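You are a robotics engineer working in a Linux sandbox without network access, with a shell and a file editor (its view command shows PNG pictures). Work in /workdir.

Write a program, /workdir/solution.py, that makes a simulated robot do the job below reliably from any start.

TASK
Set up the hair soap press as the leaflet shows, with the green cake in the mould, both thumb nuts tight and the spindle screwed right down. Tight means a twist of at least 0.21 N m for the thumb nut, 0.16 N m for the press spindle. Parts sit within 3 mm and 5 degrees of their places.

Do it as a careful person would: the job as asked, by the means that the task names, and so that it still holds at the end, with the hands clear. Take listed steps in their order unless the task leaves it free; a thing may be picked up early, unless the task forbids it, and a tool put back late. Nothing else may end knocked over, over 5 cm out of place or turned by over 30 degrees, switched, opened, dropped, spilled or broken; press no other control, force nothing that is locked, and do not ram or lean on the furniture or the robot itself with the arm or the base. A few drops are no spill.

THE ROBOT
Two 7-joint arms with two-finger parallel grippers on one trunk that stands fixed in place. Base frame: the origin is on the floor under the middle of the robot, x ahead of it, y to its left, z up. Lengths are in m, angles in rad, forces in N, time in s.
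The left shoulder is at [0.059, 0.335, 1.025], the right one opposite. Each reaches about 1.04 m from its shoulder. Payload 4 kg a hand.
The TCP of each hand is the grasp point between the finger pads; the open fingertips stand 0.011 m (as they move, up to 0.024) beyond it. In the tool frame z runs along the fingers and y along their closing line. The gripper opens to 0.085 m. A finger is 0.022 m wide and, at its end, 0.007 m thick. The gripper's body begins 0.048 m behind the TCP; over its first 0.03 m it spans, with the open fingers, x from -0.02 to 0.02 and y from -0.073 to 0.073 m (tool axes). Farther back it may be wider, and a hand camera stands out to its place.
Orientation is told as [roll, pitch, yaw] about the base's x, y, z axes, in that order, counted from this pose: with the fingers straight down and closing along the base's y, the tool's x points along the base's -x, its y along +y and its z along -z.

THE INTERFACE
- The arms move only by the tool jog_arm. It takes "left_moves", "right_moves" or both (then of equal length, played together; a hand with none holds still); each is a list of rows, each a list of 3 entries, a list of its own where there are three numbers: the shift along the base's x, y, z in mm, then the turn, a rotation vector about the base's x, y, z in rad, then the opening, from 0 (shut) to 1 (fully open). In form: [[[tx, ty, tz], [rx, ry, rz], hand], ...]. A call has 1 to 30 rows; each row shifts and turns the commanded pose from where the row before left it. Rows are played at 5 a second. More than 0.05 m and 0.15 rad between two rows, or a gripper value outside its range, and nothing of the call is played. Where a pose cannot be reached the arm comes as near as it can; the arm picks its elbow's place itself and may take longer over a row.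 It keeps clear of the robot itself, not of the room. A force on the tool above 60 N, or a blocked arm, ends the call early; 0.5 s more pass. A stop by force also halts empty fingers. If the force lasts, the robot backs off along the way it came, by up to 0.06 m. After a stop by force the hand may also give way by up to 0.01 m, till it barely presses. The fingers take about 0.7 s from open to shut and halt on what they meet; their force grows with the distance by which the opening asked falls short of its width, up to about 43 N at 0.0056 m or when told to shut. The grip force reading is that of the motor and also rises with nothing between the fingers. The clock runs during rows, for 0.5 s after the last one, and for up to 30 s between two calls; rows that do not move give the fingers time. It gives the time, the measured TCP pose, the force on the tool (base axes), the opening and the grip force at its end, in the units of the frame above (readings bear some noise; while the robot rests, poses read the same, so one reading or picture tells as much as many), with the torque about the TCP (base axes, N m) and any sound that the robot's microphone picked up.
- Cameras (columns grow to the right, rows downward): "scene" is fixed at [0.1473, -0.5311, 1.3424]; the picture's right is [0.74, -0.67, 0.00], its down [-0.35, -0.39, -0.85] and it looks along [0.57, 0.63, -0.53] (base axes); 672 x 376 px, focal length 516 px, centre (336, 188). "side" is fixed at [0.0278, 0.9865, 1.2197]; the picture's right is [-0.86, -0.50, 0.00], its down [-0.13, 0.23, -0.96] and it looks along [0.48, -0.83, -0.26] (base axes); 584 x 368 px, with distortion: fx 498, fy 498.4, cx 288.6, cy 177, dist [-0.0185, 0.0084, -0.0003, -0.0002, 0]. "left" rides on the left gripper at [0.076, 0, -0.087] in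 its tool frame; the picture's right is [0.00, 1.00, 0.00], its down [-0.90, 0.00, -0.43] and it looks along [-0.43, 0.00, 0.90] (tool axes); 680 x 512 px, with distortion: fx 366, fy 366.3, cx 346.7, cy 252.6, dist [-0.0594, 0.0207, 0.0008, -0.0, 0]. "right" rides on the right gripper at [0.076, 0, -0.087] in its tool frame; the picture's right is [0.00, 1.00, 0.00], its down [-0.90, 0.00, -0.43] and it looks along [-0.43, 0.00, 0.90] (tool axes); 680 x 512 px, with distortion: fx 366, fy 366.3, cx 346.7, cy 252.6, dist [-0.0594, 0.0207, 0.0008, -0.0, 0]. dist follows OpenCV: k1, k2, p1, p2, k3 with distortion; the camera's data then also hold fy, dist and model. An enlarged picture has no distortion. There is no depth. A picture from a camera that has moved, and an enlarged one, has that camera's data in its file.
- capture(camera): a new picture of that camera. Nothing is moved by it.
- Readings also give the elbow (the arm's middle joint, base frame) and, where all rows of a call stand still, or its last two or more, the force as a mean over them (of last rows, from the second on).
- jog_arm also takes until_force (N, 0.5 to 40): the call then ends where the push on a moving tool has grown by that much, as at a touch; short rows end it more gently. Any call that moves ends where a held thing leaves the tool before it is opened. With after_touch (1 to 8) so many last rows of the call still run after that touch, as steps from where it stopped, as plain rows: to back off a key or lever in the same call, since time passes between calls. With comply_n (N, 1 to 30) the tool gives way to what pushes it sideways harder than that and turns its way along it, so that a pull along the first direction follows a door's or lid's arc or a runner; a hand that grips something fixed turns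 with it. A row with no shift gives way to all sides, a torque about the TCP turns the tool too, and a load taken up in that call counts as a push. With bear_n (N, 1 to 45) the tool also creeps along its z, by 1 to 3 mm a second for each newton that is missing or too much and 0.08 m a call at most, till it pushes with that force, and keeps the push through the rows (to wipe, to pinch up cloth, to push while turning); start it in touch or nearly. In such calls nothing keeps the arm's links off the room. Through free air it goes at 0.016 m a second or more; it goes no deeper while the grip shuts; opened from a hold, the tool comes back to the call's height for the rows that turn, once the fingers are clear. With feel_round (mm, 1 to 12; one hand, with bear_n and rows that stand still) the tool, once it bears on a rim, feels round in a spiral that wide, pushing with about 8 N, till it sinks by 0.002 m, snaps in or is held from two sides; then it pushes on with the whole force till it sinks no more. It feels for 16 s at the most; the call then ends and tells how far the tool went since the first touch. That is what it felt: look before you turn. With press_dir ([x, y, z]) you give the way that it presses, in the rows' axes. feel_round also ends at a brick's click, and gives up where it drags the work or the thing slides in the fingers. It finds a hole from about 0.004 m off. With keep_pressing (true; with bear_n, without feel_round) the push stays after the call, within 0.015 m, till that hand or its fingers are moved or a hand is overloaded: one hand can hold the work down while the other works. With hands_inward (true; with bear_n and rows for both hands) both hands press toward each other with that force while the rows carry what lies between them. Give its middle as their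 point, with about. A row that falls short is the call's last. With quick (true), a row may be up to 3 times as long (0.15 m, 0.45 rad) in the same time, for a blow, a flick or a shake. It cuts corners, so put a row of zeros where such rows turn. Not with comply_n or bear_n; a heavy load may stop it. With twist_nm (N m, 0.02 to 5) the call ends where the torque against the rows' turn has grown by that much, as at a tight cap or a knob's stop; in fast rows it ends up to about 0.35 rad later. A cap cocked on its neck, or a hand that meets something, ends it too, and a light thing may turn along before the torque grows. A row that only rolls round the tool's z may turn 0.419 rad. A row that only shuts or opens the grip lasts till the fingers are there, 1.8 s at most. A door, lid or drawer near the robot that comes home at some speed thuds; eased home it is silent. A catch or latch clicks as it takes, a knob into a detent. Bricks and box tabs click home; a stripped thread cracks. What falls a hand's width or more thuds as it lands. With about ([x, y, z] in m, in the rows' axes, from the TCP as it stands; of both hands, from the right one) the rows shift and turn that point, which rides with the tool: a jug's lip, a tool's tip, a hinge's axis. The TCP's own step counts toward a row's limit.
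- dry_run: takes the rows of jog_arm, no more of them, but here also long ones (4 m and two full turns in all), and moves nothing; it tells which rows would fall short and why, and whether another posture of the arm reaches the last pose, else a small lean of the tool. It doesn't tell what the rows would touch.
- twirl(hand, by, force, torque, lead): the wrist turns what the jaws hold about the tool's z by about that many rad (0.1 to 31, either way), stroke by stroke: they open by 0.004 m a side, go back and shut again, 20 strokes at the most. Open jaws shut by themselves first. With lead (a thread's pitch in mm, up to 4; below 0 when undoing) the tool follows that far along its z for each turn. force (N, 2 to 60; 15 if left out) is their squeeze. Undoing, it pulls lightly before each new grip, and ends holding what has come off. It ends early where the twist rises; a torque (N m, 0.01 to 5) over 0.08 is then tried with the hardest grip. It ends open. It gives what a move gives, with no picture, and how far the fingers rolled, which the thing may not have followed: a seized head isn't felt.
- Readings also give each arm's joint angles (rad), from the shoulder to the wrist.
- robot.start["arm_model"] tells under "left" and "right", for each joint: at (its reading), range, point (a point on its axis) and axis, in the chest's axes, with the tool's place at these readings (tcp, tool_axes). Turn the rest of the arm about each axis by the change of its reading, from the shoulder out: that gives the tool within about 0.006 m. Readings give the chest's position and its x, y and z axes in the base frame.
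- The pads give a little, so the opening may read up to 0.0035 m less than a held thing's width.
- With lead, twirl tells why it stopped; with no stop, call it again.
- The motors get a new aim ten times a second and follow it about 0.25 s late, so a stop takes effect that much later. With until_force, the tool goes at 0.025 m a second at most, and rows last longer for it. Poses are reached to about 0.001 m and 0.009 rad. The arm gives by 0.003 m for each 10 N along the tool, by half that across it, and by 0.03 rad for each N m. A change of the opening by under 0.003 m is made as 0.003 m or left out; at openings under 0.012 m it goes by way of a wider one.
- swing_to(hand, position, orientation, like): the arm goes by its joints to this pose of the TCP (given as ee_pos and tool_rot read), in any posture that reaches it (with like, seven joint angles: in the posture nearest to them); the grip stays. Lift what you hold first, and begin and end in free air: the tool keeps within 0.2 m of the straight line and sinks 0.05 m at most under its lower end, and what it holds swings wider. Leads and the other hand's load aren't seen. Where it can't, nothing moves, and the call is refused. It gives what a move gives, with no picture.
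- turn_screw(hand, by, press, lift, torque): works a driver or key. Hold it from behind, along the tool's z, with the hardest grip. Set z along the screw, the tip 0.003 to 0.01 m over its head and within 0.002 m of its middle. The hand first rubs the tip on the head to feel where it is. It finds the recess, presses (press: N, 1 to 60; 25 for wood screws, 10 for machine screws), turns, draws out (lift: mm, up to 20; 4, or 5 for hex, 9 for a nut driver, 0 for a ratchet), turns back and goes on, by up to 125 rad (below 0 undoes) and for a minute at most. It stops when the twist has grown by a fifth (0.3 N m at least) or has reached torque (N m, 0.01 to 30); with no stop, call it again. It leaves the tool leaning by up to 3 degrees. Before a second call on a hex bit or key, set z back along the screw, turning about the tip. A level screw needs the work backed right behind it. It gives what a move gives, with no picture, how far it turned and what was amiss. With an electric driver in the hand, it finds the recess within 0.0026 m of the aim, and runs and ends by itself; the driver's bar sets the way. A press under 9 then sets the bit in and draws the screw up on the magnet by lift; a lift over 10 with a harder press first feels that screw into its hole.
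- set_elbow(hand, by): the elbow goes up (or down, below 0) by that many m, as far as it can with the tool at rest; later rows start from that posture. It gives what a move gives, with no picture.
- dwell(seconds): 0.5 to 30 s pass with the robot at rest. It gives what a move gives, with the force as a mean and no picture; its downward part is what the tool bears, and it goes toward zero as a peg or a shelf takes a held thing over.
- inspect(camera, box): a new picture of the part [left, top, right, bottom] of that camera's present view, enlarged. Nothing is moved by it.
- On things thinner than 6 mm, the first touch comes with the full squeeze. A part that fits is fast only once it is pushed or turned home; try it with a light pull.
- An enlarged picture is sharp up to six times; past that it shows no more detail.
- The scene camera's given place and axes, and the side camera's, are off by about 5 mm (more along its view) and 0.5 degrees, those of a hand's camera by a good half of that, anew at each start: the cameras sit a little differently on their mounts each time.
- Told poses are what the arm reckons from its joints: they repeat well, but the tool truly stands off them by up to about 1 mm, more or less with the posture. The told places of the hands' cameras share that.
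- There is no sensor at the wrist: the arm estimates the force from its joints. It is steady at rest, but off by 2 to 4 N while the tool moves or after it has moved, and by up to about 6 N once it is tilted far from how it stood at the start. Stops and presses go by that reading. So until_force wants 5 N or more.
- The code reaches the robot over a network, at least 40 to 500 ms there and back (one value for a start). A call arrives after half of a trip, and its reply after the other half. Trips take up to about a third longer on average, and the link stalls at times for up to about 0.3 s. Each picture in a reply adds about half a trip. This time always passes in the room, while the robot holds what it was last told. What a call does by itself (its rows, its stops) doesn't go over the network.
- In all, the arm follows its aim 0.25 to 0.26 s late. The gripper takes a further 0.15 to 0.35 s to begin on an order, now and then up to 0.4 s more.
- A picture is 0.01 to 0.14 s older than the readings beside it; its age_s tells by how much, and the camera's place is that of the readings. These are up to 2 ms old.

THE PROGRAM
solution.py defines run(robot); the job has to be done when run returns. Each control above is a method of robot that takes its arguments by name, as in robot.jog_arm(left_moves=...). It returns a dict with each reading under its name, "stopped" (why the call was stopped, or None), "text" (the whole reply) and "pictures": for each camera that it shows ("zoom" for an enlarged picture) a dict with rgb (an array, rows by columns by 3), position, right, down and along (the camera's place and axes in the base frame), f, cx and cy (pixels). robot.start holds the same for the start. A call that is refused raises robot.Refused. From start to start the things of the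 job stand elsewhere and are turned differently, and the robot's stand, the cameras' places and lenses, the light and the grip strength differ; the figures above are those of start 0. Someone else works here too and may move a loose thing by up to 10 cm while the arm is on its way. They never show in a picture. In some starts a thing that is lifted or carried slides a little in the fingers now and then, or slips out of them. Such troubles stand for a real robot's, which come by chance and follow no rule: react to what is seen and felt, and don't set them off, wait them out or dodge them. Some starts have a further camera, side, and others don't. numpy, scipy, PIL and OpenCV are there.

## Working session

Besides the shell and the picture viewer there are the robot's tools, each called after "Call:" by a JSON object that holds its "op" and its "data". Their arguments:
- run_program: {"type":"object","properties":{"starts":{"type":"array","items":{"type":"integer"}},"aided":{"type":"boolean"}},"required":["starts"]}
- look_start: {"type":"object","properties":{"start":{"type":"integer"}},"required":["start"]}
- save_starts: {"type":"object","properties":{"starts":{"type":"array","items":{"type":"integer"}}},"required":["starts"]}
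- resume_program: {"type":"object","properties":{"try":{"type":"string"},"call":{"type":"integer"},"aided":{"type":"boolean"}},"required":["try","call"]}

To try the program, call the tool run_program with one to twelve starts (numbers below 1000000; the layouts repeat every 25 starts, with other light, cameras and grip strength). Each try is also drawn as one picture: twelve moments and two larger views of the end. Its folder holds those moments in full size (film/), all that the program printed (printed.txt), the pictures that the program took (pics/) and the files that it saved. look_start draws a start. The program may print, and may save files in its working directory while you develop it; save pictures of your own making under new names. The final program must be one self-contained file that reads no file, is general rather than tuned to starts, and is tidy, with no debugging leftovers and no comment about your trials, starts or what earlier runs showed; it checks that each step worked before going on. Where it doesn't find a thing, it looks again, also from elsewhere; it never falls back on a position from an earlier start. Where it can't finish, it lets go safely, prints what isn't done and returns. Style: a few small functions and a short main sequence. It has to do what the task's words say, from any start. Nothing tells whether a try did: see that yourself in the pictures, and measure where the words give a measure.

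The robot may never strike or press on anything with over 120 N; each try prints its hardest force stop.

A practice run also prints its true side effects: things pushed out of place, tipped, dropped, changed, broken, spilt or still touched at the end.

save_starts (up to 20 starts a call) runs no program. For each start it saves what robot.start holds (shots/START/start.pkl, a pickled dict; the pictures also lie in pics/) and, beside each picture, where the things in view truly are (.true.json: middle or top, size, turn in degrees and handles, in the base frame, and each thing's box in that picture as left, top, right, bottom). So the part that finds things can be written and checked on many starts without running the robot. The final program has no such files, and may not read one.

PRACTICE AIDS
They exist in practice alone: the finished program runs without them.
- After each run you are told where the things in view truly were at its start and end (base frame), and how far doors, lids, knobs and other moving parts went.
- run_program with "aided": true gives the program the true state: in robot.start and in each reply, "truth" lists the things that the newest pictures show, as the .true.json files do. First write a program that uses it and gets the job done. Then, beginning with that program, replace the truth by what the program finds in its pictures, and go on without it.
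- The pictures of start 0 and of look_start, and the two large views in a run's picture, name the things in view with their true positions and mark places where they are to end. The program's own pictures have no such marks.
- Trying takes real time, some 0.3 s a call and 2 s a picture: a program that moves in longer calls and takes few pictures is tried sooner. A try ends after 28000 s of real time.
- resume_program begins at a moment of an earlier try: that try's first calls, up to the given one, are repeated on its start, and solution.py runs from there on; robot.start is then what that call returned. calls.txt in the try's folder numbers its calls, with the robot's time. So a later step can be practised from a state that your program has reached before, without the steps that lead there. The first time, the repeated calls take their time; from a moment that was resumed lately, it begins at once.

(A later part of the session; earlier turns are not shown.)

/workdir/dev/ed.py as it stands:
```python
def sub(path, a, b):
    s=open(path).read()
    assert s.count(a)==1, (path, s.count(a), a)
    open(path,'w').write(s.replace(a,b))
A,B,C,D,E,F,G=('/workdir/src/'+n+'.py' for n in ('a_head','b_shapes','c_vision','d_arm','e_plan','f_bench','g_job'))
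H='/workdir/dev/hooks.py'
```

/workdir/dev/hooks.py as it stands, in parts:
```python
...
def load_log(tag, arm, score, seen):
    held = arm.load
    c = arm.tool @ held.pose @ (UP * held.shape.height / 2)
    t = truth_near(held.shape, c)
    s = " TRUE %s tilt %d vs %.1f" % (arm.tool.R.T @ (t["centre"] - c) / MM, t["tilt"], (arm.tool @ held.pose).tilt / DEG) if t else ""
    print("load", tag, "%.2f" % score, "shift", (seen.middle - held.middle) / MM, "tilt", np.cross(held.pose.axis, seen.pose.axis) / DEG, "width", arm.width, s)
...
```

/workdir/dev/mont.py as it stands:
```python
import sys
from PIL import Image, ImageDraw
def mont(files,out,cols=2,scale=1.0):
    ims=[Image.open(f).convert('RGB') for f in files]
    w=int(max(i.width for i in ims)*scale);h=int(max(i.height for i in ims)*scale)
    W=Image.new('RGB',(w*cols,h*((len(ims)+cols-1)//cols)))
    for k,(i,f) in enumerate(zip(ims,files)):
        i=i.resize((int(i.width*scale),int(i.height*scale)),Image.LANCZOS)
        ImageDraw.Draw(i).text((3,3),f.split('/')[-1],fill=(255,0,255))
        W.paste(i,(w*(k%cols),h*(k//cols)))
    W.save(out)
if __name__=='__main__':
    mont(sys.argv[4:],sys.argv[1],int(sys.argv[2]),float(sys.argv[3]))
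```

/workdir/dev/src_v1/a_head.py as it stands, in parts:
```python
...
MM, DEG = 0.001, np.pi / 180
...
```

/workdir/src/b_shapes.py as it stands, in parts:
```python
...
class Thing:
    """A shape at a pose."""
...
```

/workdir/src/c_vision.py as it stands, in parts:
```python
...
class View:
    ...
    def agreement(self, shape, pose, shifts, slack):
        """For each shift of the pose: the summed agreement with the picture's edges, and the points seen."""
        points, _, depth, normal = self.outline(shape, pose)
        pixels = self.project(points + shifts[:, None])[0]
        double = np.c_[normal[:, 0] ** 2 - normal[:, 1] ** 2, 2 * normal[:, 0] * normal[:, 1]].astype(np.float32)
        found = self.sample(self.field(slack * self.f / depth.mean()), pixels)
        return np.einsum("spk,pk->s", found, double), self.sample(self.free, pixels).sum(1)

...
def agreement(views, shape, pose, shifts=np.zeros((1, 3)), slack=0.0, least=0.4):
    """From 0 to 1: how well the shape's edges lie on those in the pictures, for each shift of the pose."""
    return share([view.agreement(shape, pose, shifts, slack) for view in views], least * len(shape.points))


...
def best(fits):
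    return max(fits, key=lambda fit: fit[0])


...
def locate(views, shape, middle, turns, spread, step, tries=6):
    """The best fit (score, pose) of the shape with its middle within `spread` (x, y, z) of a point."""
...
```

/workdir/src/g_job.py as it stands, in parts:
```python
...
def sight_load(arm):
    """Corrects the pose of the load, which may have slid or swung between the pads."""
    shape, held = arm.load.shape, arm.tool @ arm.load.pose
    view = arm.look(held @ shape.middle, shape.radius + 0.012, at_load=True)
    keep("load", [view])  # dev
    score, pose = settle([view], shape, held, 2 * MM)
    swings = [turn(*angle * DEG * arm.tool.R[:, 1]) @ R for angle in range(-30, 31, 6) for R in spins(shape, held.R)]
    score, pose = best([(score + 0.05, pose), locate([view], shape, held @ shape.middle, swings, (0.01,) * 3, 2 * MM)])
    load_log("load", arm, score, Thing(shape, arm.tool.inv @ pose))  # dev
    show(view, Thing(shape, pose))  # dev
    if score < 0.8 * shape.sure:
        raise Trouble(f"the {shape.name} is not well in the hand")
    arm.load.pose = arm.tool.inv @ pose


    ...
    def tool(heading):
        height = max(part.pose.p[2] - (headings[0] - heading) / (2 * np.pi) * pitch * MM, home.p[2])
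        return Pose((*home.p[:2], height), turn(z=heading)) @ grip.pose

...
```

View /tmp/m.png

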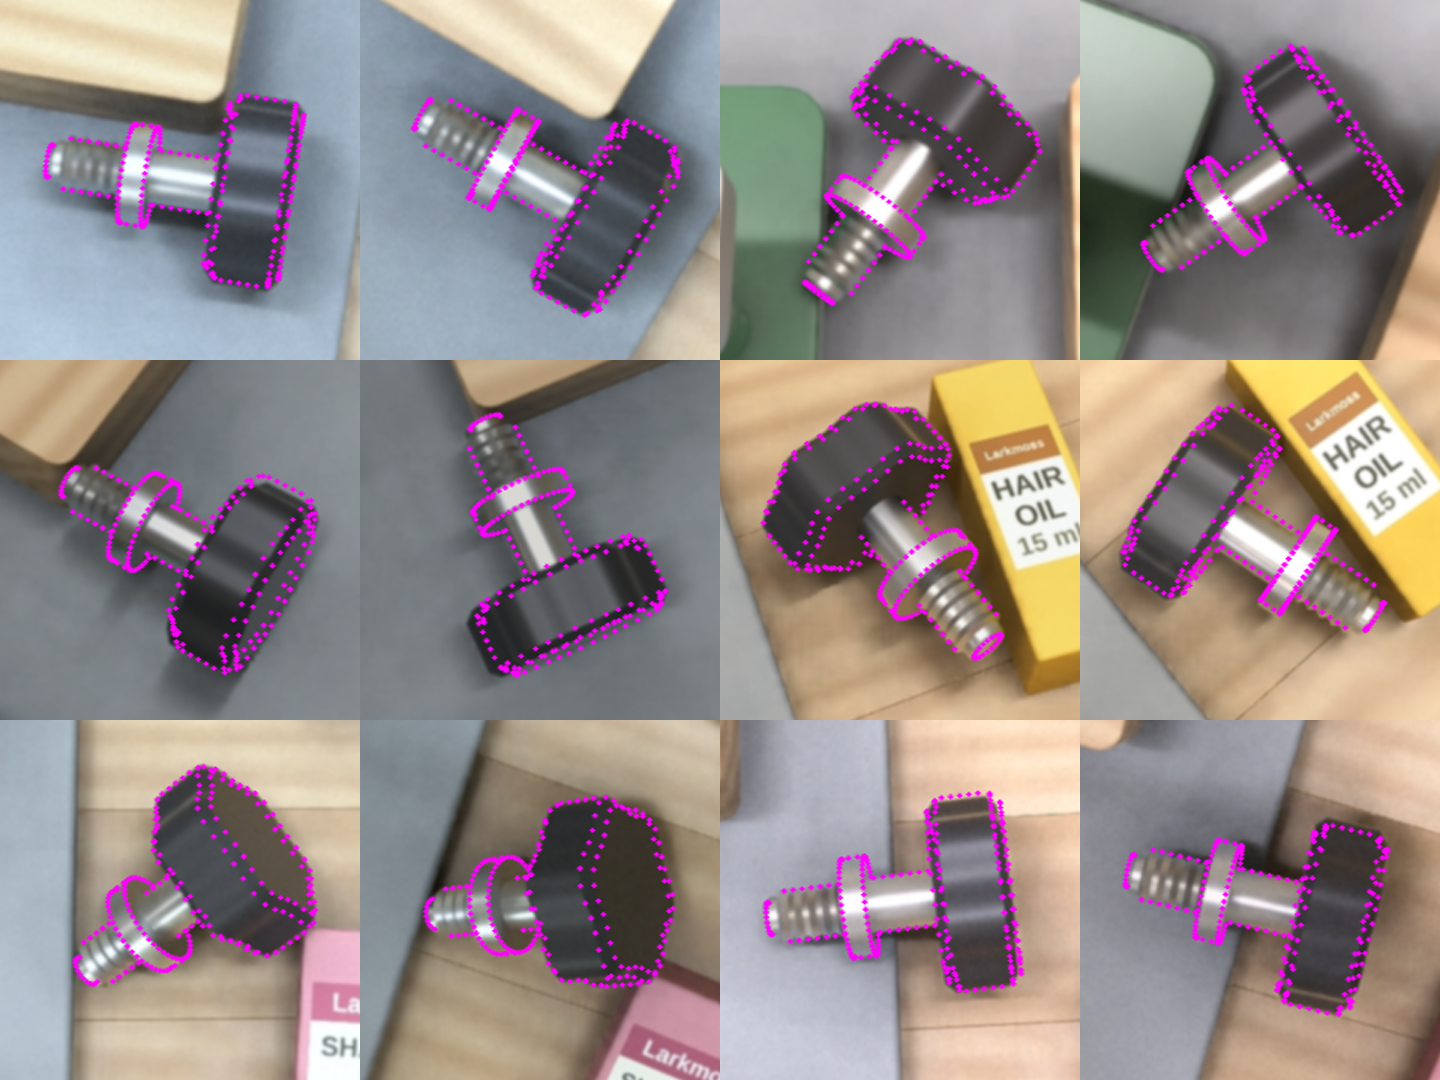

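```bash
cd /workdir; for s in 38 39 40 41 42 43 44 45 46 48 49; do echo -n "$s: "; sed -n '/EXTRA/,$p' runs/054_start$s/log.txt | grep -E "^load load|^plan|^PUT|^FELT" | awk '{if ($1=="load") printf "load %s ", $3; else if ($1=="plan") printf "g%s lean%s ", $8, $10; else printf "%s %s %s %s %s| ", $1,$2,$3,$4,$5}'; echo; done; F=""; for s in 38 42 49 39 44 46; do n=$(ls runs/054_start$s/k*_load.pkl | tail -1 | sed 's/.*k\([0-9]*\)_load.*/\1/'); F="$F $(ls runs/054_start$s/v$(printf %03d $((10#$n+1)))_*)"; done; python3 dev/mont.py /tmp/m.jpg 3 0.7 $F
```

```text
38: g4 lean48 load 0.28 PUT False [ 0.14 0.1| 
39: g6 lean30 load 0.59 PUT False [ 0.39 -0.54| 
40: g4 lean48 load 0.30 PUT False [ 0.29 -0.22| 
41: g47 lean75 g52 lean90 load 0.47 PUT False [-0.57 0.25 -0.9| 
42: g4 lean48 g7 lean40 load 0.20 PUT False [ 0.29 0.59| 
43: g4 lean48 load 0.30 PUT True [ 0.43 -0.88| 
44: g6 lean30 load 0.60 PUT False [-1.14 -0.42 -0.99]| 
45: g51 lean90 g51 lean90 g51 lean90 g51 lean90 load 0.48 PUT False [-0.36 -0.11 -0.25]| 
46: g31 lean90 load 0.74 PUT False [-0.23 -0.09 -0.31]| 
48: g26 lean60 load 0.60 PUT False [ 0.12 0.29| 
49: g7 lean40 load 0.22 load 0.28 PUT True [0.3 0.13 9.03]| FELT [-4. -0.27 1.23] [0.9| 
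```

View /tmp/m.jpg

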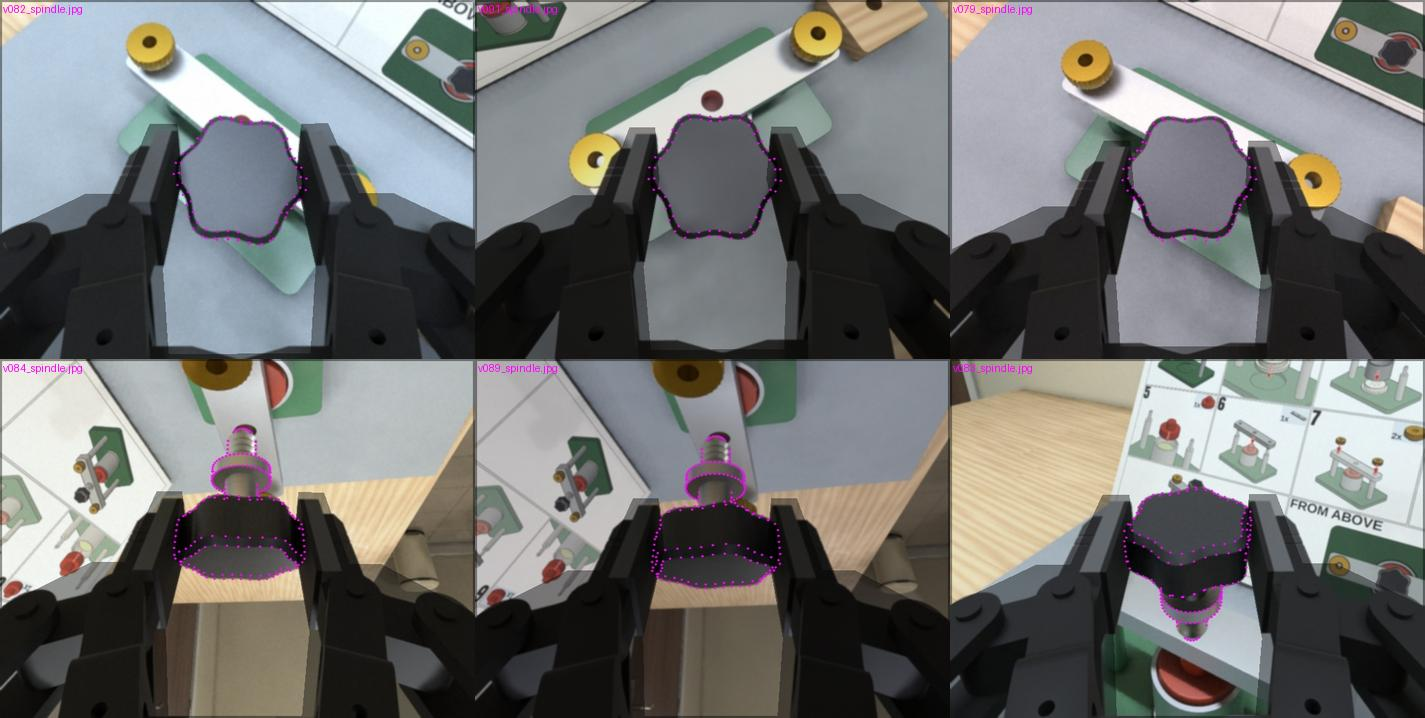

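```bash
cd /workdir/dev; cat > e_load.py <<'EOF'
from ed import *
sub(G, '''    score, pose = best([(score + 0.05, pose), locate([view], shape, held @ shape.middle, swings, (0.01,) * 3, 2 * MM)])
    load_log("load", arm, score, Thing(shape, arm.tool.inv @ pose))  # dev
''', '''    _, pose = best([(score + 0.05, pose), locate([view], shape, held @ shape.middle, swings, (0.01,) * 3, 2 * MM)])
    load_log("load", arm, agreement([view], shape, pose)[0], Thing(shape, arm.tool.inv @ pose))  # dev
''')
sub(G, "    if score < 0.8 * shape.sure:\n", "    if agreement([view], shape, pose)[0] < 0.8 * shape.sure:\n")
EOF
PYTHONPATH=. python3 e_load.py; cd ..; for f in runs/*/log.txt runs/*/printed.txt; do awk -v f=$f '/^plan/ {p=$2" "$3; last="plan"} /^width/ {last="lift"} /^put cost/ {if (last=="lift") last="carry"; else last=last"+"} /^load/ {last="load"} /^near/ {last="near"} /^PUT/ {last="put"} /^  stroke/ {last="stroke"} /held thing left/ {print f, p, last, $6}' $f; done | sed 's/runs.//; s/.printed.txt//; s/.log.txt//' | column -c 200; grep -c "^width" runs/*/log.txt runs/*/printed.txt | awk -F: '{s+=$2} END {print s " picks"}'
```

```text
439 picksbash: column: command not found
```

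```bash
cd /workdir; for f in runs/*/log.txt runs/*/printed.txt; do awk -v f=$f '/^plan/ {p=$3; last="plan"} /^width/ {last="lift"} /^put cost/ {if (last=="lift") last="carry"; else last=last"+"} /^load/ {last="load"} /^near/ {last="near"} /^PUT/ {last="put"} /^  stroke/ {last="stroke"} /held thing left/ {printf "%s %s %s %s; ", f, p, last, $6}' $f; done | sed 's/runs.//g; s/.printed.txt//g; s/.log.txt//g'
```

```text
054_start40 ring carry 5; 054_start42 cake carry 10; 054_start43 nut carry 5; 054_start45 cake lift 5; 054_start45 spindle lift 5; 054_start47 die near+ 20; 054_start47 nut lift 5; 054_start47 nut carry 10; 032_start4 die lift 3; 032_start4 nut lift 5; 032_start4 spindle lift 5; 035_start4 spindle lift 5; 037_start6 die carry 6; 037_start6 die near+ 8; 040_start31 cake lift 5; 040_start31 piston lift 5; 040_start31 piston carry 11; 040_start4 die lift 5; 040_start4 cake lift 5; 040_start4 nut carry 5; 040_start4 nut put 2; 040_start4 nut put 2; 040_start4 nut put 2; 049_start35 nut lift 5; 049_start35 nut carry 5; 049_start35 nut lift 9; 
```

```bash
cd /workdir; cat dev/final.sh; dev/final.sh; python3 -m pyflakes solution.py 2>&1 | head; grep -n "dev\b\|DEV\|note(\|log(\|keep(\|show(" solution.py | head; cp solution.py dev/final_v3.py; diff dev/final_v2.py dev/final_v3.py
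```

```text
#!/bin/bash
cd /workdir; cat src/[a-z]_*.py | grep -v '# dev$' > solution.py; python3 -c "import ast;ast.parse(open('solution.py').read())" && wc -l solution.py
awk 'length>120 {print FILENAME": "FNR": "length}' solution.py
1231 solution.py
python3.13: No module named pyflakes
271c271
<             [(0, 13.9, 4.05, 13.8), (0, 8.9, 0, 4.05)], mark=(14, 13), turns=ASKEW[:9],
---
>             [(0, 13.9, 4.05, 13.8), (0, 8.9, 0, 4.05)], mark=(14, 13), turns=ASKEW,
458a459,463
> def spins(shape, R):
>     """The turn R, and those about the shape's own axis that look different."""
>     return [R @ spin for spin in yaws(6 if shape is SPINDLE else 1, 60 * DEG)]
> 
> 
464,465c469
<     spins = [pose.R @ spin for spin in yaws(6, 60 * DEG)]
<     return locate(views, shape, pose @ shape.middle, spins, (0.004,) * 3, 2 * MM)
---
>     return locate(views, shape, pose @ shape.middle, spins(shape, pose.R), (0.004,) * 3, 2 * MM)
837a842,843
>         if shape is not BASE and shape not in self.dropped:
>             places = places[self.press[0].gaps(places + UP * 0.008) > 0]
849a856,865
>     def find_base(self, views):
>         """The best fit (score, pose) of the base; parts on it hide its mark, so it is sought round its last place."""
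>         fits = [self.find(views, BASE)] if len(self.press) < 2 else []
>         for view in views:
>             view.screens = self.press[1:]
>         for base in self.press[:1]:
>             turns = [turn(z=angle * DEG) @ base.pose.R for angle in range(-16, 17, 4)]
>             fits.append(locate(views, BASE, base.middle, turns, (0.1, 0.1, 0), 4 * MM))
>         return best(fits)
> 
861c877
<         score, pose = best([self.find(views, BASE)] + [settle(views, BASE, base.pose) for base in self.press[:1]])
---
>         score, pose = self.find_base(views)
885a902,906
>     def grounded(self, shape, pose):
>         """The pose raised by as much as the shape seems sunk into the board or the table."""
>         points = np.vstack([pose @ shape.points, pose.p])
>         return pose + UP * max(0.0, *(-top.gaps(points).min() for top in self.furniture[:2]))
> 
897c918
<                 thing.pose = pose
---
>                 thing.pose = self.grounded(shape, pose)
953c974
<     score, pose = slide(view, part)
---
>     score, pose = best(slide(view, Thing(part.shape, Pose(part.pose.p, R))) for R in spins(part.shape, part.pose.R))
956c977
<     shift = (pose @ part.shape.middle - part.middle) * (score > 0.45)
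---
>     shift = (pose @ part.shape.middle - part.middle) * (score > 0.45 and part.shape is not SPINDLE)
960a982,991
> def lift(bench, arm, grip):
>     """Lifts the load a little, after drawing it back along the fingers till the bridge is not overhead."""
>     points, back = arm.aim @ np.vstack([hand_points(grip.width), arm.load.points]), np.zeros(3)
>     column = np.vstack([points + UP * height for height in np.arange(0.02, 0.11, 0.01)])
>     while any(part.shape is BRIDGE and part.gaps(column + back).min() < 3 * MM for part in bench.press):
>         back -= 5 * MM * arm.aim.axis
>     arm.taken_at = arm.aim + back * (1, 1, 0)
>     arm.move(arm.aim + back, arm.aim + back + UP * 0.03, step=0.008)
> 
> 
976c1007
<     arm.load, arm.taken_at = Thing(part.shape, take.inv @ part.pose + (arm.tool.inv @ take.p) * (1, 0, 1)), arm.aim
---
>     arm.load = Thing(part.shape, take.inv @ part.pose + (arm.tool.inv @ take.p) * (1, 0, 1))
978c1009
<     arm.move(arm.aim + UP * 0.03, step=0.008)
---
>     lift(bench, arm, grip)
1002,1004c1033,1035
<     swings = [turn(*angle * DEG * arm.tool.R[:, 1]) @ held.R for angle in range(-30, 31, 6)]
<     score, pose = best([(score + 0.05, pose), locate([view], shape, held @ shape.middle, swings, (0.01,) * 3, 2 * MM)])
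<     if score < 0.8 * shape.sure:
---
>     swings = [turn(*angle * DEG * arm.tool.R[:, 1]) @ R for angle in range(-30, 31, 6) for R in spins(shape, held.R)]
>     _, pose = best([(score + 0.05, pose), locate([view], shape, held @ shape.middle, swings, (0.01,) * 3, 2 * MM)])
>     if agreement([view], shape, pose)[0] < 0.8 * shape.sure:
1073,1074c1104,1105
<     spins = yaws(3, 60 * DEG) if step.shape is SPINDLE else [wanted.pose.R]
<     score, pose = locate(views, step.shape, wanted.middle, spins, (0.004, 0.004, 0.006), 2 * MM)
---
>     upright = spins(step.shape, wanted.pose.R)[::2]
>     score, pose = locate(views, step.shape, wanted.middle, upright, (0.004, 0.004, 0.006), 2 * MM)
1076c1107
<         turns = [tilt @ spin for tilt in LEANING for spin in spins]
---
>         turns = [tilt @ R for tilt in LEANING for R in upright]
```

Call:
{"op": "run_program", "data": {"starts": [60,61,62,63,64,65,66,67,68,69,70,71]}}

```text
start 60: the program ran to its end; ended at 2235 s after 800 calls; force stops 0; side effects: none; picture: runs/056_start60/film.png
truly, at the start (base frame, m): press base middle [0.745, -0.081, 0.808], turned 111.0 degrees; flower die middle [0.612, 0.031, 0.763], turned 2.0 degrees; mould ring middle [0.725, 0.089, 0.776], turned -90.0 degrees; soap cake middle [0.614, 0.157, 0.765], turned -94.0 degrees; press piston middle [0.736, 0.197, 0.767], turned 129.0 degrees; press bridge middle [0.563, -0.112, 0.761], turned -89.0 degrees; thumb nut middle [0.643, -0.23, 0.761], turned 69.0 degrees; thumb nut middle [0.553, -0.311, 0.761], turned -113.0 degrees; press spindle middle [0.738, -0.246, 0.788], turned -90.0 degrees; shampoo bar middle [0.638, -0.39, 0.755], turned -94.0 degrees; parts stand middle [0.738, -0.246, 0.766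], turned -90.0 degrees; hair oil carton middle [0.758, -0.385, 0.756], turned -94.0 degrees; green mailer left inner wall middle [0.658, -0.501, 0.746], turned to 0.0 degrees (shut 90.0, open 0.0); green mailer left wall top middle [0.658, -0.535, 0.746], turned to 0.0 degrees (shut 90.0, open 0.0); green mailer left front ear middle [0.572, -0.58, 0.746], turned to -0.0 degrees (shut 90.0, open 0.0)
truly, at the end (base frame, m): press base middle [0.746, -0.081, 0.808], turned 111.0 degrees; flower die middle [0.746, -0.081, 0.772], turned -12.0 degrees; mould ring middle [0.747, -0.081, 0.793], turned -99.0 degrees; soap cake middle [0.745, -0.081, 0.792], turned -113.0 degrees; press piston middle [0.747, -0.081, 0.819], turned 107.0 degrees; press bridge middle [0.746, -0.081, 0.846], turned -70.0 degrees; thumb nut middle [0.721, -0.016, 0.86], turned 49.0 degrees; thumb nut middle [0.77, -0.147, 0.86], turned -129.0 degrees; press spindle middle [0.746, -0.081, 0.862], turned -80.0 degrees; green mailer left front ear middle [0.572, -0.58, 0.746], turned to -0.0 degrees (shut 90.0, open 0.0); green mailer left inner wall middle [0.658, -0.501, 0.746], turned to 0.0 degrees (shut 90.0, open 0.0); green mailer left wall top middle [0.658, -0.535, 0.746], turned to 0.0 degrees (shut 90.0, open 0.0); shampoo bar middle [0.638, -0.39, 0.755], turned -94.0 degrees; green mailer left outer wall middle [0.658, -0.57, 0.746], turned to -0.0 degrees (shut 90.0, open 0.0); green mailer front wall middle [0.571, -0.7, 0.746], turned to 0.0 degrees (shut 90.0, open 0.0); green mailer left back ear middle [0.745, -0.58, 0.746], turned to 0.0 degrees (shut 90.0, open 0.0)
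truly, parts that move: green mailer left inner wall turns from 90 (shut) to 0 (open) degrees: 0 at the start, 0 to 0 on the way, 0 at the end; green mailer left wall top turns from 90 (shut) to 0 (open) degrees: 0 at the start, 0 to 0 on the way, 0 at the end; green mailer left front ear turns from 90 (shut) to 0 (open) degrees: -0 at the start, -0 to -0 on the way, -0 at the end; green mailer left outer wall turns from 90 (shut) to 0 (open) degrees: -0 at the start, -0 to -0 on the way, -0 at the end; green mailer front wall turns from 90 (shut) to 0 (open) degrees: 0 at the start, 0 to 0 on the way, 0 at the end; green mailer left back ear turns from 90 (shut) to 0 (open) degrees: 0 at the start, 0 to 0 on the way, 0 at the end

start 61: the program ran to its end; ended at 1483 s after 621 calls; force stops 0; side effects: none; picture: runs/056_start61/film.png
truly, at the start (base frame, m): press base middle [0.732, 0.044, 0.808], turned -92.0 degrees; flower die middle [0.596, 0.216, 0.763], turned 3.0 degrees; mould ring middle [0.743, 0.199, 0.776], turned -92.0 degrees; soap cake middle [0.743, 0.272, 0.765], turned -72.0 degrees; press piston middle [0.596, 0.287, 0.77], turned -8.0 degrees; press bridge middle [0.541, 0.003, 0.761], turned -94.0 degrees; thumb nut middle [0.594, -0.095, 0.761], turned -65.0 degrees; thumb nut middle [0.677, -0.175, 0.761], turned -32.0 degrees; press spindle middle [0.769, -0.25, 0.759], turned -94.0 degrees; shampoo bar middle [0.638, -0.29, 0.755], turned -94.0 degrees; parts stand middle [0.746, -0.137, 0.766], turned -92.0 degrees; hair oil carton middle [0.758, -0.29, 0.756], turned -90.0 degrees; green mailer left inner wall middle [0.658, -0.401, 0.746], turned to 0.0 degrees (shut 90.0, open 0.0); green mailer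 left wall top middle [0.658, -0.435, 0.746], turned to 0.0 degrees (shut 90.0, open 0.0); green mailer left front ear middle [0.572, -0.48, 0.746], turned to -0.0 degrees (shut 90.0, open 0.0); green mailer left outer wall middle [0.658, -0.47, 0.746], turned to -0.0 degrees (shut 90.0, open 0.0)
truly, at the end (base frame, m): press base middle [0.733, 0.044, 0.808], turned -92.0 degrees; flower die middle [0.733, 0.043, 0.772], turned -32.0 degrees; mould ring middle [0.733, 0.043, 0.793], turned -124.0 degrees; soap cake middle [0.732, 0.043, 0.792], turned -86.0 degrees; press piston middle [0.733, 0.042, 0.819], turned -26.0 degrees; press bridge middle [0.733, 0.045, 0.846], turned -92.0 degrees; thumb nut middle [0.735, 0.114, 0.86], turned -68.0 degrees; thumb nut middle [0.73, -0.026, 0.86], turned -46.0 degrees; press spindle middle [0.733, 0.045, 0.862], turned 106.0 degrees; green mailer left front ear middle [0.572, -0.48, 0.746], turned to -0.0 degrees (shut 90.0, open 0.0); green mailer front wall middle [0.57, -0.6, 0.746], turned to 0.0 degrees (shut 90.0, open 0.0); green mailer left outer wall middle [0.658, -0.47, 0.746], turned to -0.0 degrees (shut 90.0, open 0.0); green mailer left wall top middle [0.658, -0.435, 0.746], turned to 0.0 degrees (shut 90.0, open 0.0); green mailer left inner wall middle [0.658, -0.401, 0.746], turned to 0.0 degrees (shut 90.0, open 0.0); green mailer middle [0.658, -0.6, 0.746], turned -90.0 degrees; green mailer right front ear middle [0.572, -0.72, 0.746], turned to -0.0 degrees (shut 90.0, open 0.0)
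truly, parts that move: green mailer left inner wall turns from 90 (shut) to 0 (open) degrees: 0 at the start, 0 to 0 on the way, 0 at the end; green mailer left wall top turns from 90 (shut) to 0 (open) degrees: 0 at the start, 0 to 0 on the way, 0 at the end; green mailer left front ear turns from 90 (shut) to 0 (open) degrees: -0 at the start, -0 to -0 on the way, -0 at the end; green mailer left outer wall turns from 90 (shut) to 0 (open) degrees: -0 at the start, -0 to -0 on the way, -0 at the end; green mailer front wall turns from 90 (shut) to 0 (open) degrees: 0 at the start, 0 to 0 on the way, 0 at the end; green mailer left back ear turns from 90 (shut) to 0 (open) degrees: 0 at the start, 0 to 0 on the way, 0 at the end; green mailer right front ear turns from 90 (shut) to 0 (open) degrees: -0 at the start, -0 to -0 on the way, -0 at the end

start 62: the program ran to its end; ended at 2343 s after 957 calls; force stops 0; side effects: none; picture: runs/056_start62/film.png
truly, at the start (base frame, m): press base middle [0.735, -0.097, 0.808], turned -14.0 degrees; flower die middle [0.566, 0.174, 0.763], turned -117.0 degrees; mould ring middle [0.797, 0.166, 0.776], turned -9.0 degrees; soap cake middle [0.701, 0.194, 0.761], turned 86.0 degrees; press piston middle [0.632, 0.065, 0.77], turned -103.0 degrees; press bridge middle [0.595, -0.074, 0.761], turned -88.0 degrees; thumb nut middle [0.616, -0.223, 0.761], turned -136.0 degrees; thumb nut middle [0.561, -0.241, 0.761], turned 138.0 degrees; press spindle middle [0.746, -0.249, 0.788], turned -88.0 degrees; shampoo bar middle [0.638, -0.39, 0.755], turned -94.0 degrees; parts stand middle [0.746, -0.25, 0.766], turned -88.0 degrees; hair oil carton middle [0.758, -0.385, 0.756], turned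 -94.0 degrees; green mailer left inner wall middle [0.658, -0.501, 0.746], turned to 0.0 degrees (shut 90.0, open 0.0); green mailer left wall top middle [0.658, -0.535, 0.746], turned to 0.0 degrees (shut 90.0, open 0.0); green mailer left front ear middle [0.571, -0.58, 0.746], turned to -0.0 degrees (shut 90.0, open 0.0); green mailer left outer wall middle [0.658, -0.57, 0.746], turned to -0.0 degrees (shut 90.0, open 0.0)
truly, at the end (base frame, m): press base middle [0.736, -0.096, 0.808], turned -14.0 degrees; flower die middle [0.736, -0.096, 0.772], turned -143.0 degrees; mould ring middle [0.736, -0.096, 0.793], turned -31.0 degrees; soap cake middle [0.736, -0.096, 0.792], turned 66.0 degrees; press piston middle [0.737, -0.097, 0.819], turned -119.0 degrees; press bridge middle [0.735, -0.096, 0.846], turned -15.0 degrees; thumb nut middle [0.668, -0.079, 0.86], turned -148.0 degrees; thumb nut middle [0.804, -0.114, 0.86], turned 108.0 degrees; press spindle middle [0.735, -0.096, 0.862], turned -84.0 degrees; green mailer left front ear middle [0.571, -0.58, 0.746], turned to -0.0 degrees (shut 90.0, open 0.0); green mailer left inner wall middle [0.658, -0.501, 0.746], turned to 0.0 degrees (shut 90.0, open 0.0); green mailer left wall top middle [0.658, -0.535, 0.746], turned to 0.0 degrees (shut 90.0, open 0.0); shampoo bar middle [0.638, -0.39, 0.755], turned -94.0 degrees; green mailer left outer wall middle [0.658, -0.57, 0.746], turned to -0.0 degrees (shut 90.0, open 0.0); green mailer front wall middle [0.57, -0.7, 0.746], turned to 0.0 degrees (shut 90.0, open 0.0); green mailer left back ear middle [0.745, -0.58, 0.746], turned to 0.0 degrees (shut 90.0, open 0.0)
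truly, parts that move: green mailer left inner wall turns from 90 (shut) to 0 (open) degrees: 0 at the start, 0 to 0 on the way, 0 at the end; green mailer left wall top turns from 90 (shut) to 0 (open) degrees: 0 at the start, 0 to 0 on the way, 0 at the end; green mailer left front ear turns from 90 (shut) to 0 (open) degrees: -0 at the start, -0 to -0 on the way, -0 at the end; green mailer left outer wall turns from 90 (shut) to 0 (open) degrees: -0 at the start, -0 to -0 on the way, -0 at the end; green mailer front wall turns from 90 (shut) to 0 (open) degrees: 0 at the start, 0 to 0 on the way, 0 at the end; green mailer left back ear turns from 90 (shut) to 0 (open) degrees: 0 at the start, 0 to 0 on the way, 0 at the end

start 63: the program ran to its end; ended at 1946 s after 714 calls; force stops 0; side effects: none; picture: runs/056_start63/film.png
truly, at the start (base frame, m): press base middle [0.733, 0.135, 0.808], turned -91.0 degrees; flower die middle [0.617, 0.102, 0.763], turned 72.0 degrees; mould ring middle [0.74, 0.29, 0.776], turned -91.0 degrees; soap cake middle [0.603, 0.367, 0.765], turned -73.0 degrees; press piston middle [0.773, 0.382, 0.77], turned -70.0 degrees; press bridge middle [0.54, 0.177, 0.761], turned -93.0 degrees; thumb nut middle [0.565, 0.008, 0.761], turned 153.0 degrees; thumb nut middle [0.617, -0.052, 0.761], turned 113.0 degrees; press spindle middle [0.698, -0.071, 0.775], turned 90.0 degrees; shampoo bar middle [0.638, -0.19, 0.755], turned -94.0 degrees; green mailer left inner wall middle [0.658, -0.301, 0.746], turned to 0.0 degrees (shut 90.0, open 0.0); green mailer left front ear middle [0.571, -0.38, 0.746], turned to -0.0 degrees (shut 90.0, open 0.0); parts stand middle [0.75, -0.045, 0.766],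 turned -91.0 degrees
truly, at the end (base frame, m): press base middle [0.734, 0.135, 0.808], turned -91.0 degrees; flower die middle [0.734, 0.134, 0.772], turned 54.0 degrees; mould ring middle [0.734, 0.134, 0.793], turned -133.0 degrees; soap cake middle [0.734, 0.134, 0.792], turned -99.0 degrees; press piston middle [0.733, 0.134, 0.819], turned -96.0 degrees; press bridge middle [0.734, 0.136, 0.846], turned -91.0 degrees; thumb nut middle [0.736, 0.205, 0.86], turned 145.0 degrees; thumb nut middle [0.732, 0.065, 0.86], turned 94.0 degrees; press spindle middle [0.734, 0.136, 0.862], turned -141.0 degrees; green mailer front wall middle [0.57, -0.5, 0.746], turned to 0.0 degrees (shut 90.0, open 0.0); green mailer right front ear middle [0.571, -0.62, 0.746], turned to -0.0 degrees (shut 90.0, open 0.0); green mailer left front ear middle [0.571, -0.38, 0.746], turned to -0.0 degrees (shut 90.0, open 0.0); green mailer middle [0.658, -0.5, 0.746], turned -90.0 degrees; green mailer right outer wall middle [0.658, -0.63, 0.746], turned to -0.0 degrees (shut 90.0, open 0.0); green mailer left outer wall middle [0.658, -0.37, 0.746], turned to -0.0 degrees (shut 90.0, open 0.0); green mailer right wall top middle [0.658, -0.665, 0.746], turned to 0.0 degrees (shut 90.0, open 0.0)
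truly, parts that move: green mailer left inner wall turns from 90 (shut) to 0 (open) degrees: 0 at the start, 0 to 0 on the way, 0 at the end; green mailer left front ear turns from 90 (shut) to 0 (open) degrees: -0 at the start, -0 to -0 on the way, -0 at the end; green mailer left wall top turns from 90 (shut) to 0 (open) degrees: 0 at the start, 0 to 0 on the way, 0 at the end; green mailer left outer wall turns from 90 (shut) to 0 (open) degrees: -0 at the start, -0 to -0 on the way, -0 at the end; green mailer front wall turns from 90 (shut) to 0 (open) degrees: 0 at the start, 0 to 0 on the way, 0 at the end; green mailer right front ear turns from 90 (shut) to 0 (open) degrees: -0 at the start, -0 to -0 on the way, -0 at the end; green mailer right outer wall turns from 90 (shut) to 0 (open) degrees: -0 at the start, -0 to -0 on the way, -0 at the end; green mailer left back ear turns from 90 (shut) to 0 (open) degrees: 0 at the start, 0 to 0 on the way, 0 at the end
Trouble: the press spindle has been moved.
Trouble: the press spindle is not on the press.

start 64: the program ran to its end; ended at 2029 s after 791 calls; force stops 0; side effects: none; picture: runs/056_start64/film.png
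truly, at the start (base frame, m): press base middle [0.717, -0.076, 0.808], turned -88.0 degrees; flower die middle [0.548, 0.147, 0.763], turned -88.0 degrees; mould ring middle [0.717, 0.079, 0.776], turned -88.0 degrees; soap cake middle [0.636, 0.084, 0.765], turned 166.0 degrees; press piston middle [0.716, 0.19, 0.766], turned -140.0 degrees; press bridge middle [0.592, -0.08, 0.761], turned -88.0 degrees; thumb nut middle [0.548, -0.17, 0.761], turned -76.0 degrees; thumb nut middle [0.538, -0.267, 0.761], turned 108.0 degrees; press spindle middle [0.672, -0.228, 0.775], turned -25.0 degrees; shampoo bar middle [0.638, -0.39, 0.755], turned -94.0 degrees; parts stand middle [0.743, -0.255, 0.766], turned -88.0 degrees; hair oil carton middle [0.758, -0.385, 0.756], turned -94.0 degrees; work board middle [0.782, -0.074, 0.749], turned -88.0 degrees; green mailer left inner wall middle [0.658, -0.501, 0.746], turned to 0.0 degrees (shut 90.0, open 0.0)
truly, at the end (base frame, m): press base middle [0.718, -0.076, 0.808], turned -89.0 degrees; flower die middle [0.718, -0.077, 0.772], turned -94.0 degrees; mould ring middle [0.718, -0.077, 0.793], turned -118.0 degrees; soap cake middle [0.717, -0.077, 0.792], turned 157.0 degrees; press piston middle [0.718, -0.078, 0.819], turned -151.0 degrees; press bridge middle [0.718, -0.076, 0.846], turned -88.0 degrees; thumb nut middle [0.716, -0.006, 0.86], turned -92.0 degrees; thumb nut middle [0.72, -0.146, 0.86], turned 90.0 degrees; press spindle middle [0.718, -0.076, 0.862], turned -99.0 degrees; green mailer left front ear middle [0.572, -0.58, 0.746], turned to -0.0 degrees (shut 90.0, open 0.0); green mailer left inner wall middle [0.658, -0.501, 0.746], turned to 0.0 degrees (shut 90.0, open 0.0); green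 mailer left wall top middle [0.658, -0.535, 0.746], turned to 0.0 degrees (shut 90.0, open 0.0); shampoo bar middle [0.638, -0.39, 0.755], turned -94.0 degrees; green mailer left outer wall middle [0.658, -0.57, 0.746], turned to -0.0 degrees (shut 90.0, open 0.0); green mailer front wall middle [0.571, -0.7, 0.746], turned to 0.0 degrees (shut 90.0, open 0.0); green mailer middle [0.658, -0.7, 0.746], turned -90.0 degrees
truly, parts that move: green mailer left inner wall turns from 90 (shut) to 0 (open) degrees: 0 at the start, 0 to 0 on the way, 0 at the end; green mailer left front ear turns from 90 (shut) to 0 (open) degrees: -0 at the start, -0 to -0 on the way, -0 at the end; green mailer left wall top turns from 90 (shut) to 0 (open) degrees: 0 at the start, 0 to 0 on the way, 0 at the end; green mailer left outer wall turns from 90 (shut) to 0 (open) degrees: -0 at the start, -0 to -0 on the way, -0 at the end; green mailer front wall turns from 90 (shut) to 0 (open) degrees: 0 at the start, 0 to 0 on the way, 0 at the end; green mailer left back ear turns from 90 (shut) to 0 (open) degrees: 0 at the start, 0 to 0 on the way, 0 at the end
Trouble: the right arm was stopped on its way.

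start 65: the program ran to its end; ended at 1945 s after 771 calls; force stops 0; side effects: none; picture: runs/056_start65/film.png
truly, at the start (base frame, m): press base middle [0.727, -0.035, 0.808], turned -85.0 degrees; flower die middle [0.577, 0.219, 0.763], turned -74.0 degrees; mould ring middle [0.729, 0.143, 0.776], turned -88.0 degrees; soap cake middle [0.65, 0.138, 0.765], turned 115.0 degrees; press piston middle [0.713, 0.237, 0.77], turned 151.0 degrees; press bridge middle [0.606, 0.007, 0.761], turned 107.0 degrees; thumb nut middle [0.549, -0.166, 0.761], turned 13.0 degrees; thumb nut middle [0.585, -0.234, 0.761], turned -144.0 degrees; press spindle middle [0.721, -0.264, 0.775], turned 5.0 degrees; shampoo bar middle [0.638, -0.34, 0.755], turned -94.0 degrees
truly, at the end (base frame, m): press base middle [0.727, -0.035, 0.808], turned -86.0 degrees; flower die middle [0.728, -0.035, 0.772], turned -96.0 degrees; mould ring middle [0.727, -0.035, 0.793], turned -120.0 degrees; soap cake middle [0.728, -0.035, 0.792], turned 104.0 degrees; press piston middle [0.728, -0.035, 0.819], turned 136.0 degrees; press bridge middle [0.728, -0.035, 0.846], turned 94.0 degrees; thumb nut middle [0.722, 0.035, 0.86], turned 16.0 degrees; thumb nut middle [0.733, -0.104, 0.86], turned -158.0 degrees; press spindle middle [0.728, -0.035, 0.862], turned -125.0 degrees; green mailer left front ear middle [0.571, -0.53, 0.746], turned to -0.0 degrees (shut 90.0, open 0.0); green mailer left wall top middle [0.658, -0.485, 0.746], turned to 0.0 degrees (shut 90.0, open 0.0); green mailer left outer wall middle [0.658, -0.52, 0.746], turned to -0.0 degrees (shut 90.0, open 0.0); green mailer left inner wall middle [0.658, -0.451, 0.746], turned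 to 0.0 degrees (shut 90.0, open 0.0); green mailer front wall middle [0.57, -0.65, 0.746], turned to 0.0 degrees (shut 90.0, open 0.0); shampoo bar middle [0.638, -0.34, 0.755], turned -94.0 degrees; green mailer middle [0.658, -0.65, 0.746], turned -90.0 degrees
truly, parts that move: green mailer left inner wall turns from 90 (shut) to 0 (open) degrees: 0 at the start, 0 to 0 on the way, 0 at the end; green mailer left wall top turns from 90 (shut) to 0 (open) degrees: 0 at the start, 0 to 0 on the way, 0 at the end; green mailer left front ear turns from 90 (shut) to 0 (open) degrees: -0 at the start, -0 to -0 on the way, -0 at the end; green mailer left outer wall turns from 90 (shut) to 0 (open) degrees: -0 at the start, -0 to -0 on the way, -0 at the end; green mailer front wall turns from 90 (shut) to 0 (open) degrees: 0 at the start, 0 to 0 on the way, 0 at the end; green mailer left back ear turns from 90 (shut) to 0 (open) degrees: 0 at the start, 0 to 0 on the way, 0 at the end
Trouble: the right arm was stopped on its way.
Trouble: the flower die is not on the press.

start 66: the program ran to its end; ended at 1813 s after 701 calls; force stops 0; side effects: none; picture: runs/056_start66/film.png
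truly, at the start (base frame, m): press base middle [0.713, -0.082, 0.808], turned -92.0 degrees; flower die middle [0.582, 0.158, 0.763], turned -32.0 degrees; mould ring middle [0.689, 0.057, 0.776], turned -6.0 degrees; soap cake middle [0.681, 0.184, 0.761], turned -43.0 degrees; press piston middle [0.778, 0.158, 0.77], turned -133.0 degrees; press bridge middle [0.588, -0.079, 0.761], turned -92.0 degrees; thumb nut middle [0.535, -0.183, 0.761], turned 31.0 degrees; thumb nut middle [0.531, -0.296, 0.761], turned 123.0 degrees; press spindle middle [0.737, -0.193, 0.775], turned 56.0 degrees; shampoo bar middle [0.638, -0.39, 0.755], turned -94.0 degrees
truly, at the end (base frame, m): press base middle [0.713, -0.082, 0.808], turned -92.0 degrees; flower die middle [0.713, -0.082, 0.772], turned -37.0 degrees; mould ring middle [0.714, -0.082, 0.793], turned 27.0 degrees; soap cake middle [0.714, -0.08, 0.792], turned -57.0 degrees; press piston middle [0.714, -0.083, 0.819], turned -148.0 degrees; press bridge middle [0.714, -0.082, 0.846], turned -92.0 degrees; thumb nut middle [0.715, -0.012, 0.86], turned 16.0 degrees; thumb nut middle [0.711, -0.152, 0.86], turned 110.0 degrees; press spindle middle [0.714, -0.082, 0.862], turned 169.0 degrees; green mailer left front ear middle [0.572, -0.58, 0.746], turned to -0.0 degrees (shut 90.0, open 0.0); green mailer left inner wall middle [0.658, -0.501, 0.746], turned to 0.0 degrees (shut 90.0, open 0.0); green mailer left wall top middle [0.658, -0.535, 0.746], turned to 0.0 degrees (shut 90.0, open 0.0); shampoo bar middle [0.638, -0.39, 0.755], turned -94.0 degrees; green mailer left outer wall middle [0.658, -0.57, 0.746], turned to -0.0 degrees (shut 90.0, open 0.0); green mailer front wall middle [0.571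, -0.7, 0.746], turned to 0.0 degrees (shut 90.0, open 0.0); green mailer left back ear middle [0.745, -0.58, 0.746], turned to 0.0 degrees (shut 90.0, open 0.0)
truly, parts that move: green mailer left inner wall turns from 90 (shut) to 0 (open) degrees: 0 at the start, 0 to 0 on the way, 0 at the end; green mailer left front ear turns from 90 (shut) to 0 (open) degrees: -0 at the start, -0 to -0 on the way, -0 at the end; green mailer left wall top turns from 90 (shut) to 0 (open) degrees: 0 at the start, 0 to 0 on the way, 0 at the end; green mailer left outer wall turns from 90 (shut) to 0 (open) degrees: -0 at the start, -0 to -0 on the way, -0 at the end; green mailer front wall turns from 90 (shut) to 0 (open) degrees: 0 at the start, 0 to 0 on the way, 0 at the end; green mailer left back ear turns from 90 (shut) to 0 (open) degrees: 0 at the start, 0 to 0 on the way, 0 at the end
Trouble: the left arm was stopped on its way.
Trouble: the mould ring is not on the press.

start 67: the program ran to its end; ended at 1767 s after 724 calls; force stops 0; side effects: none; picture: runs/056_start67/film.png
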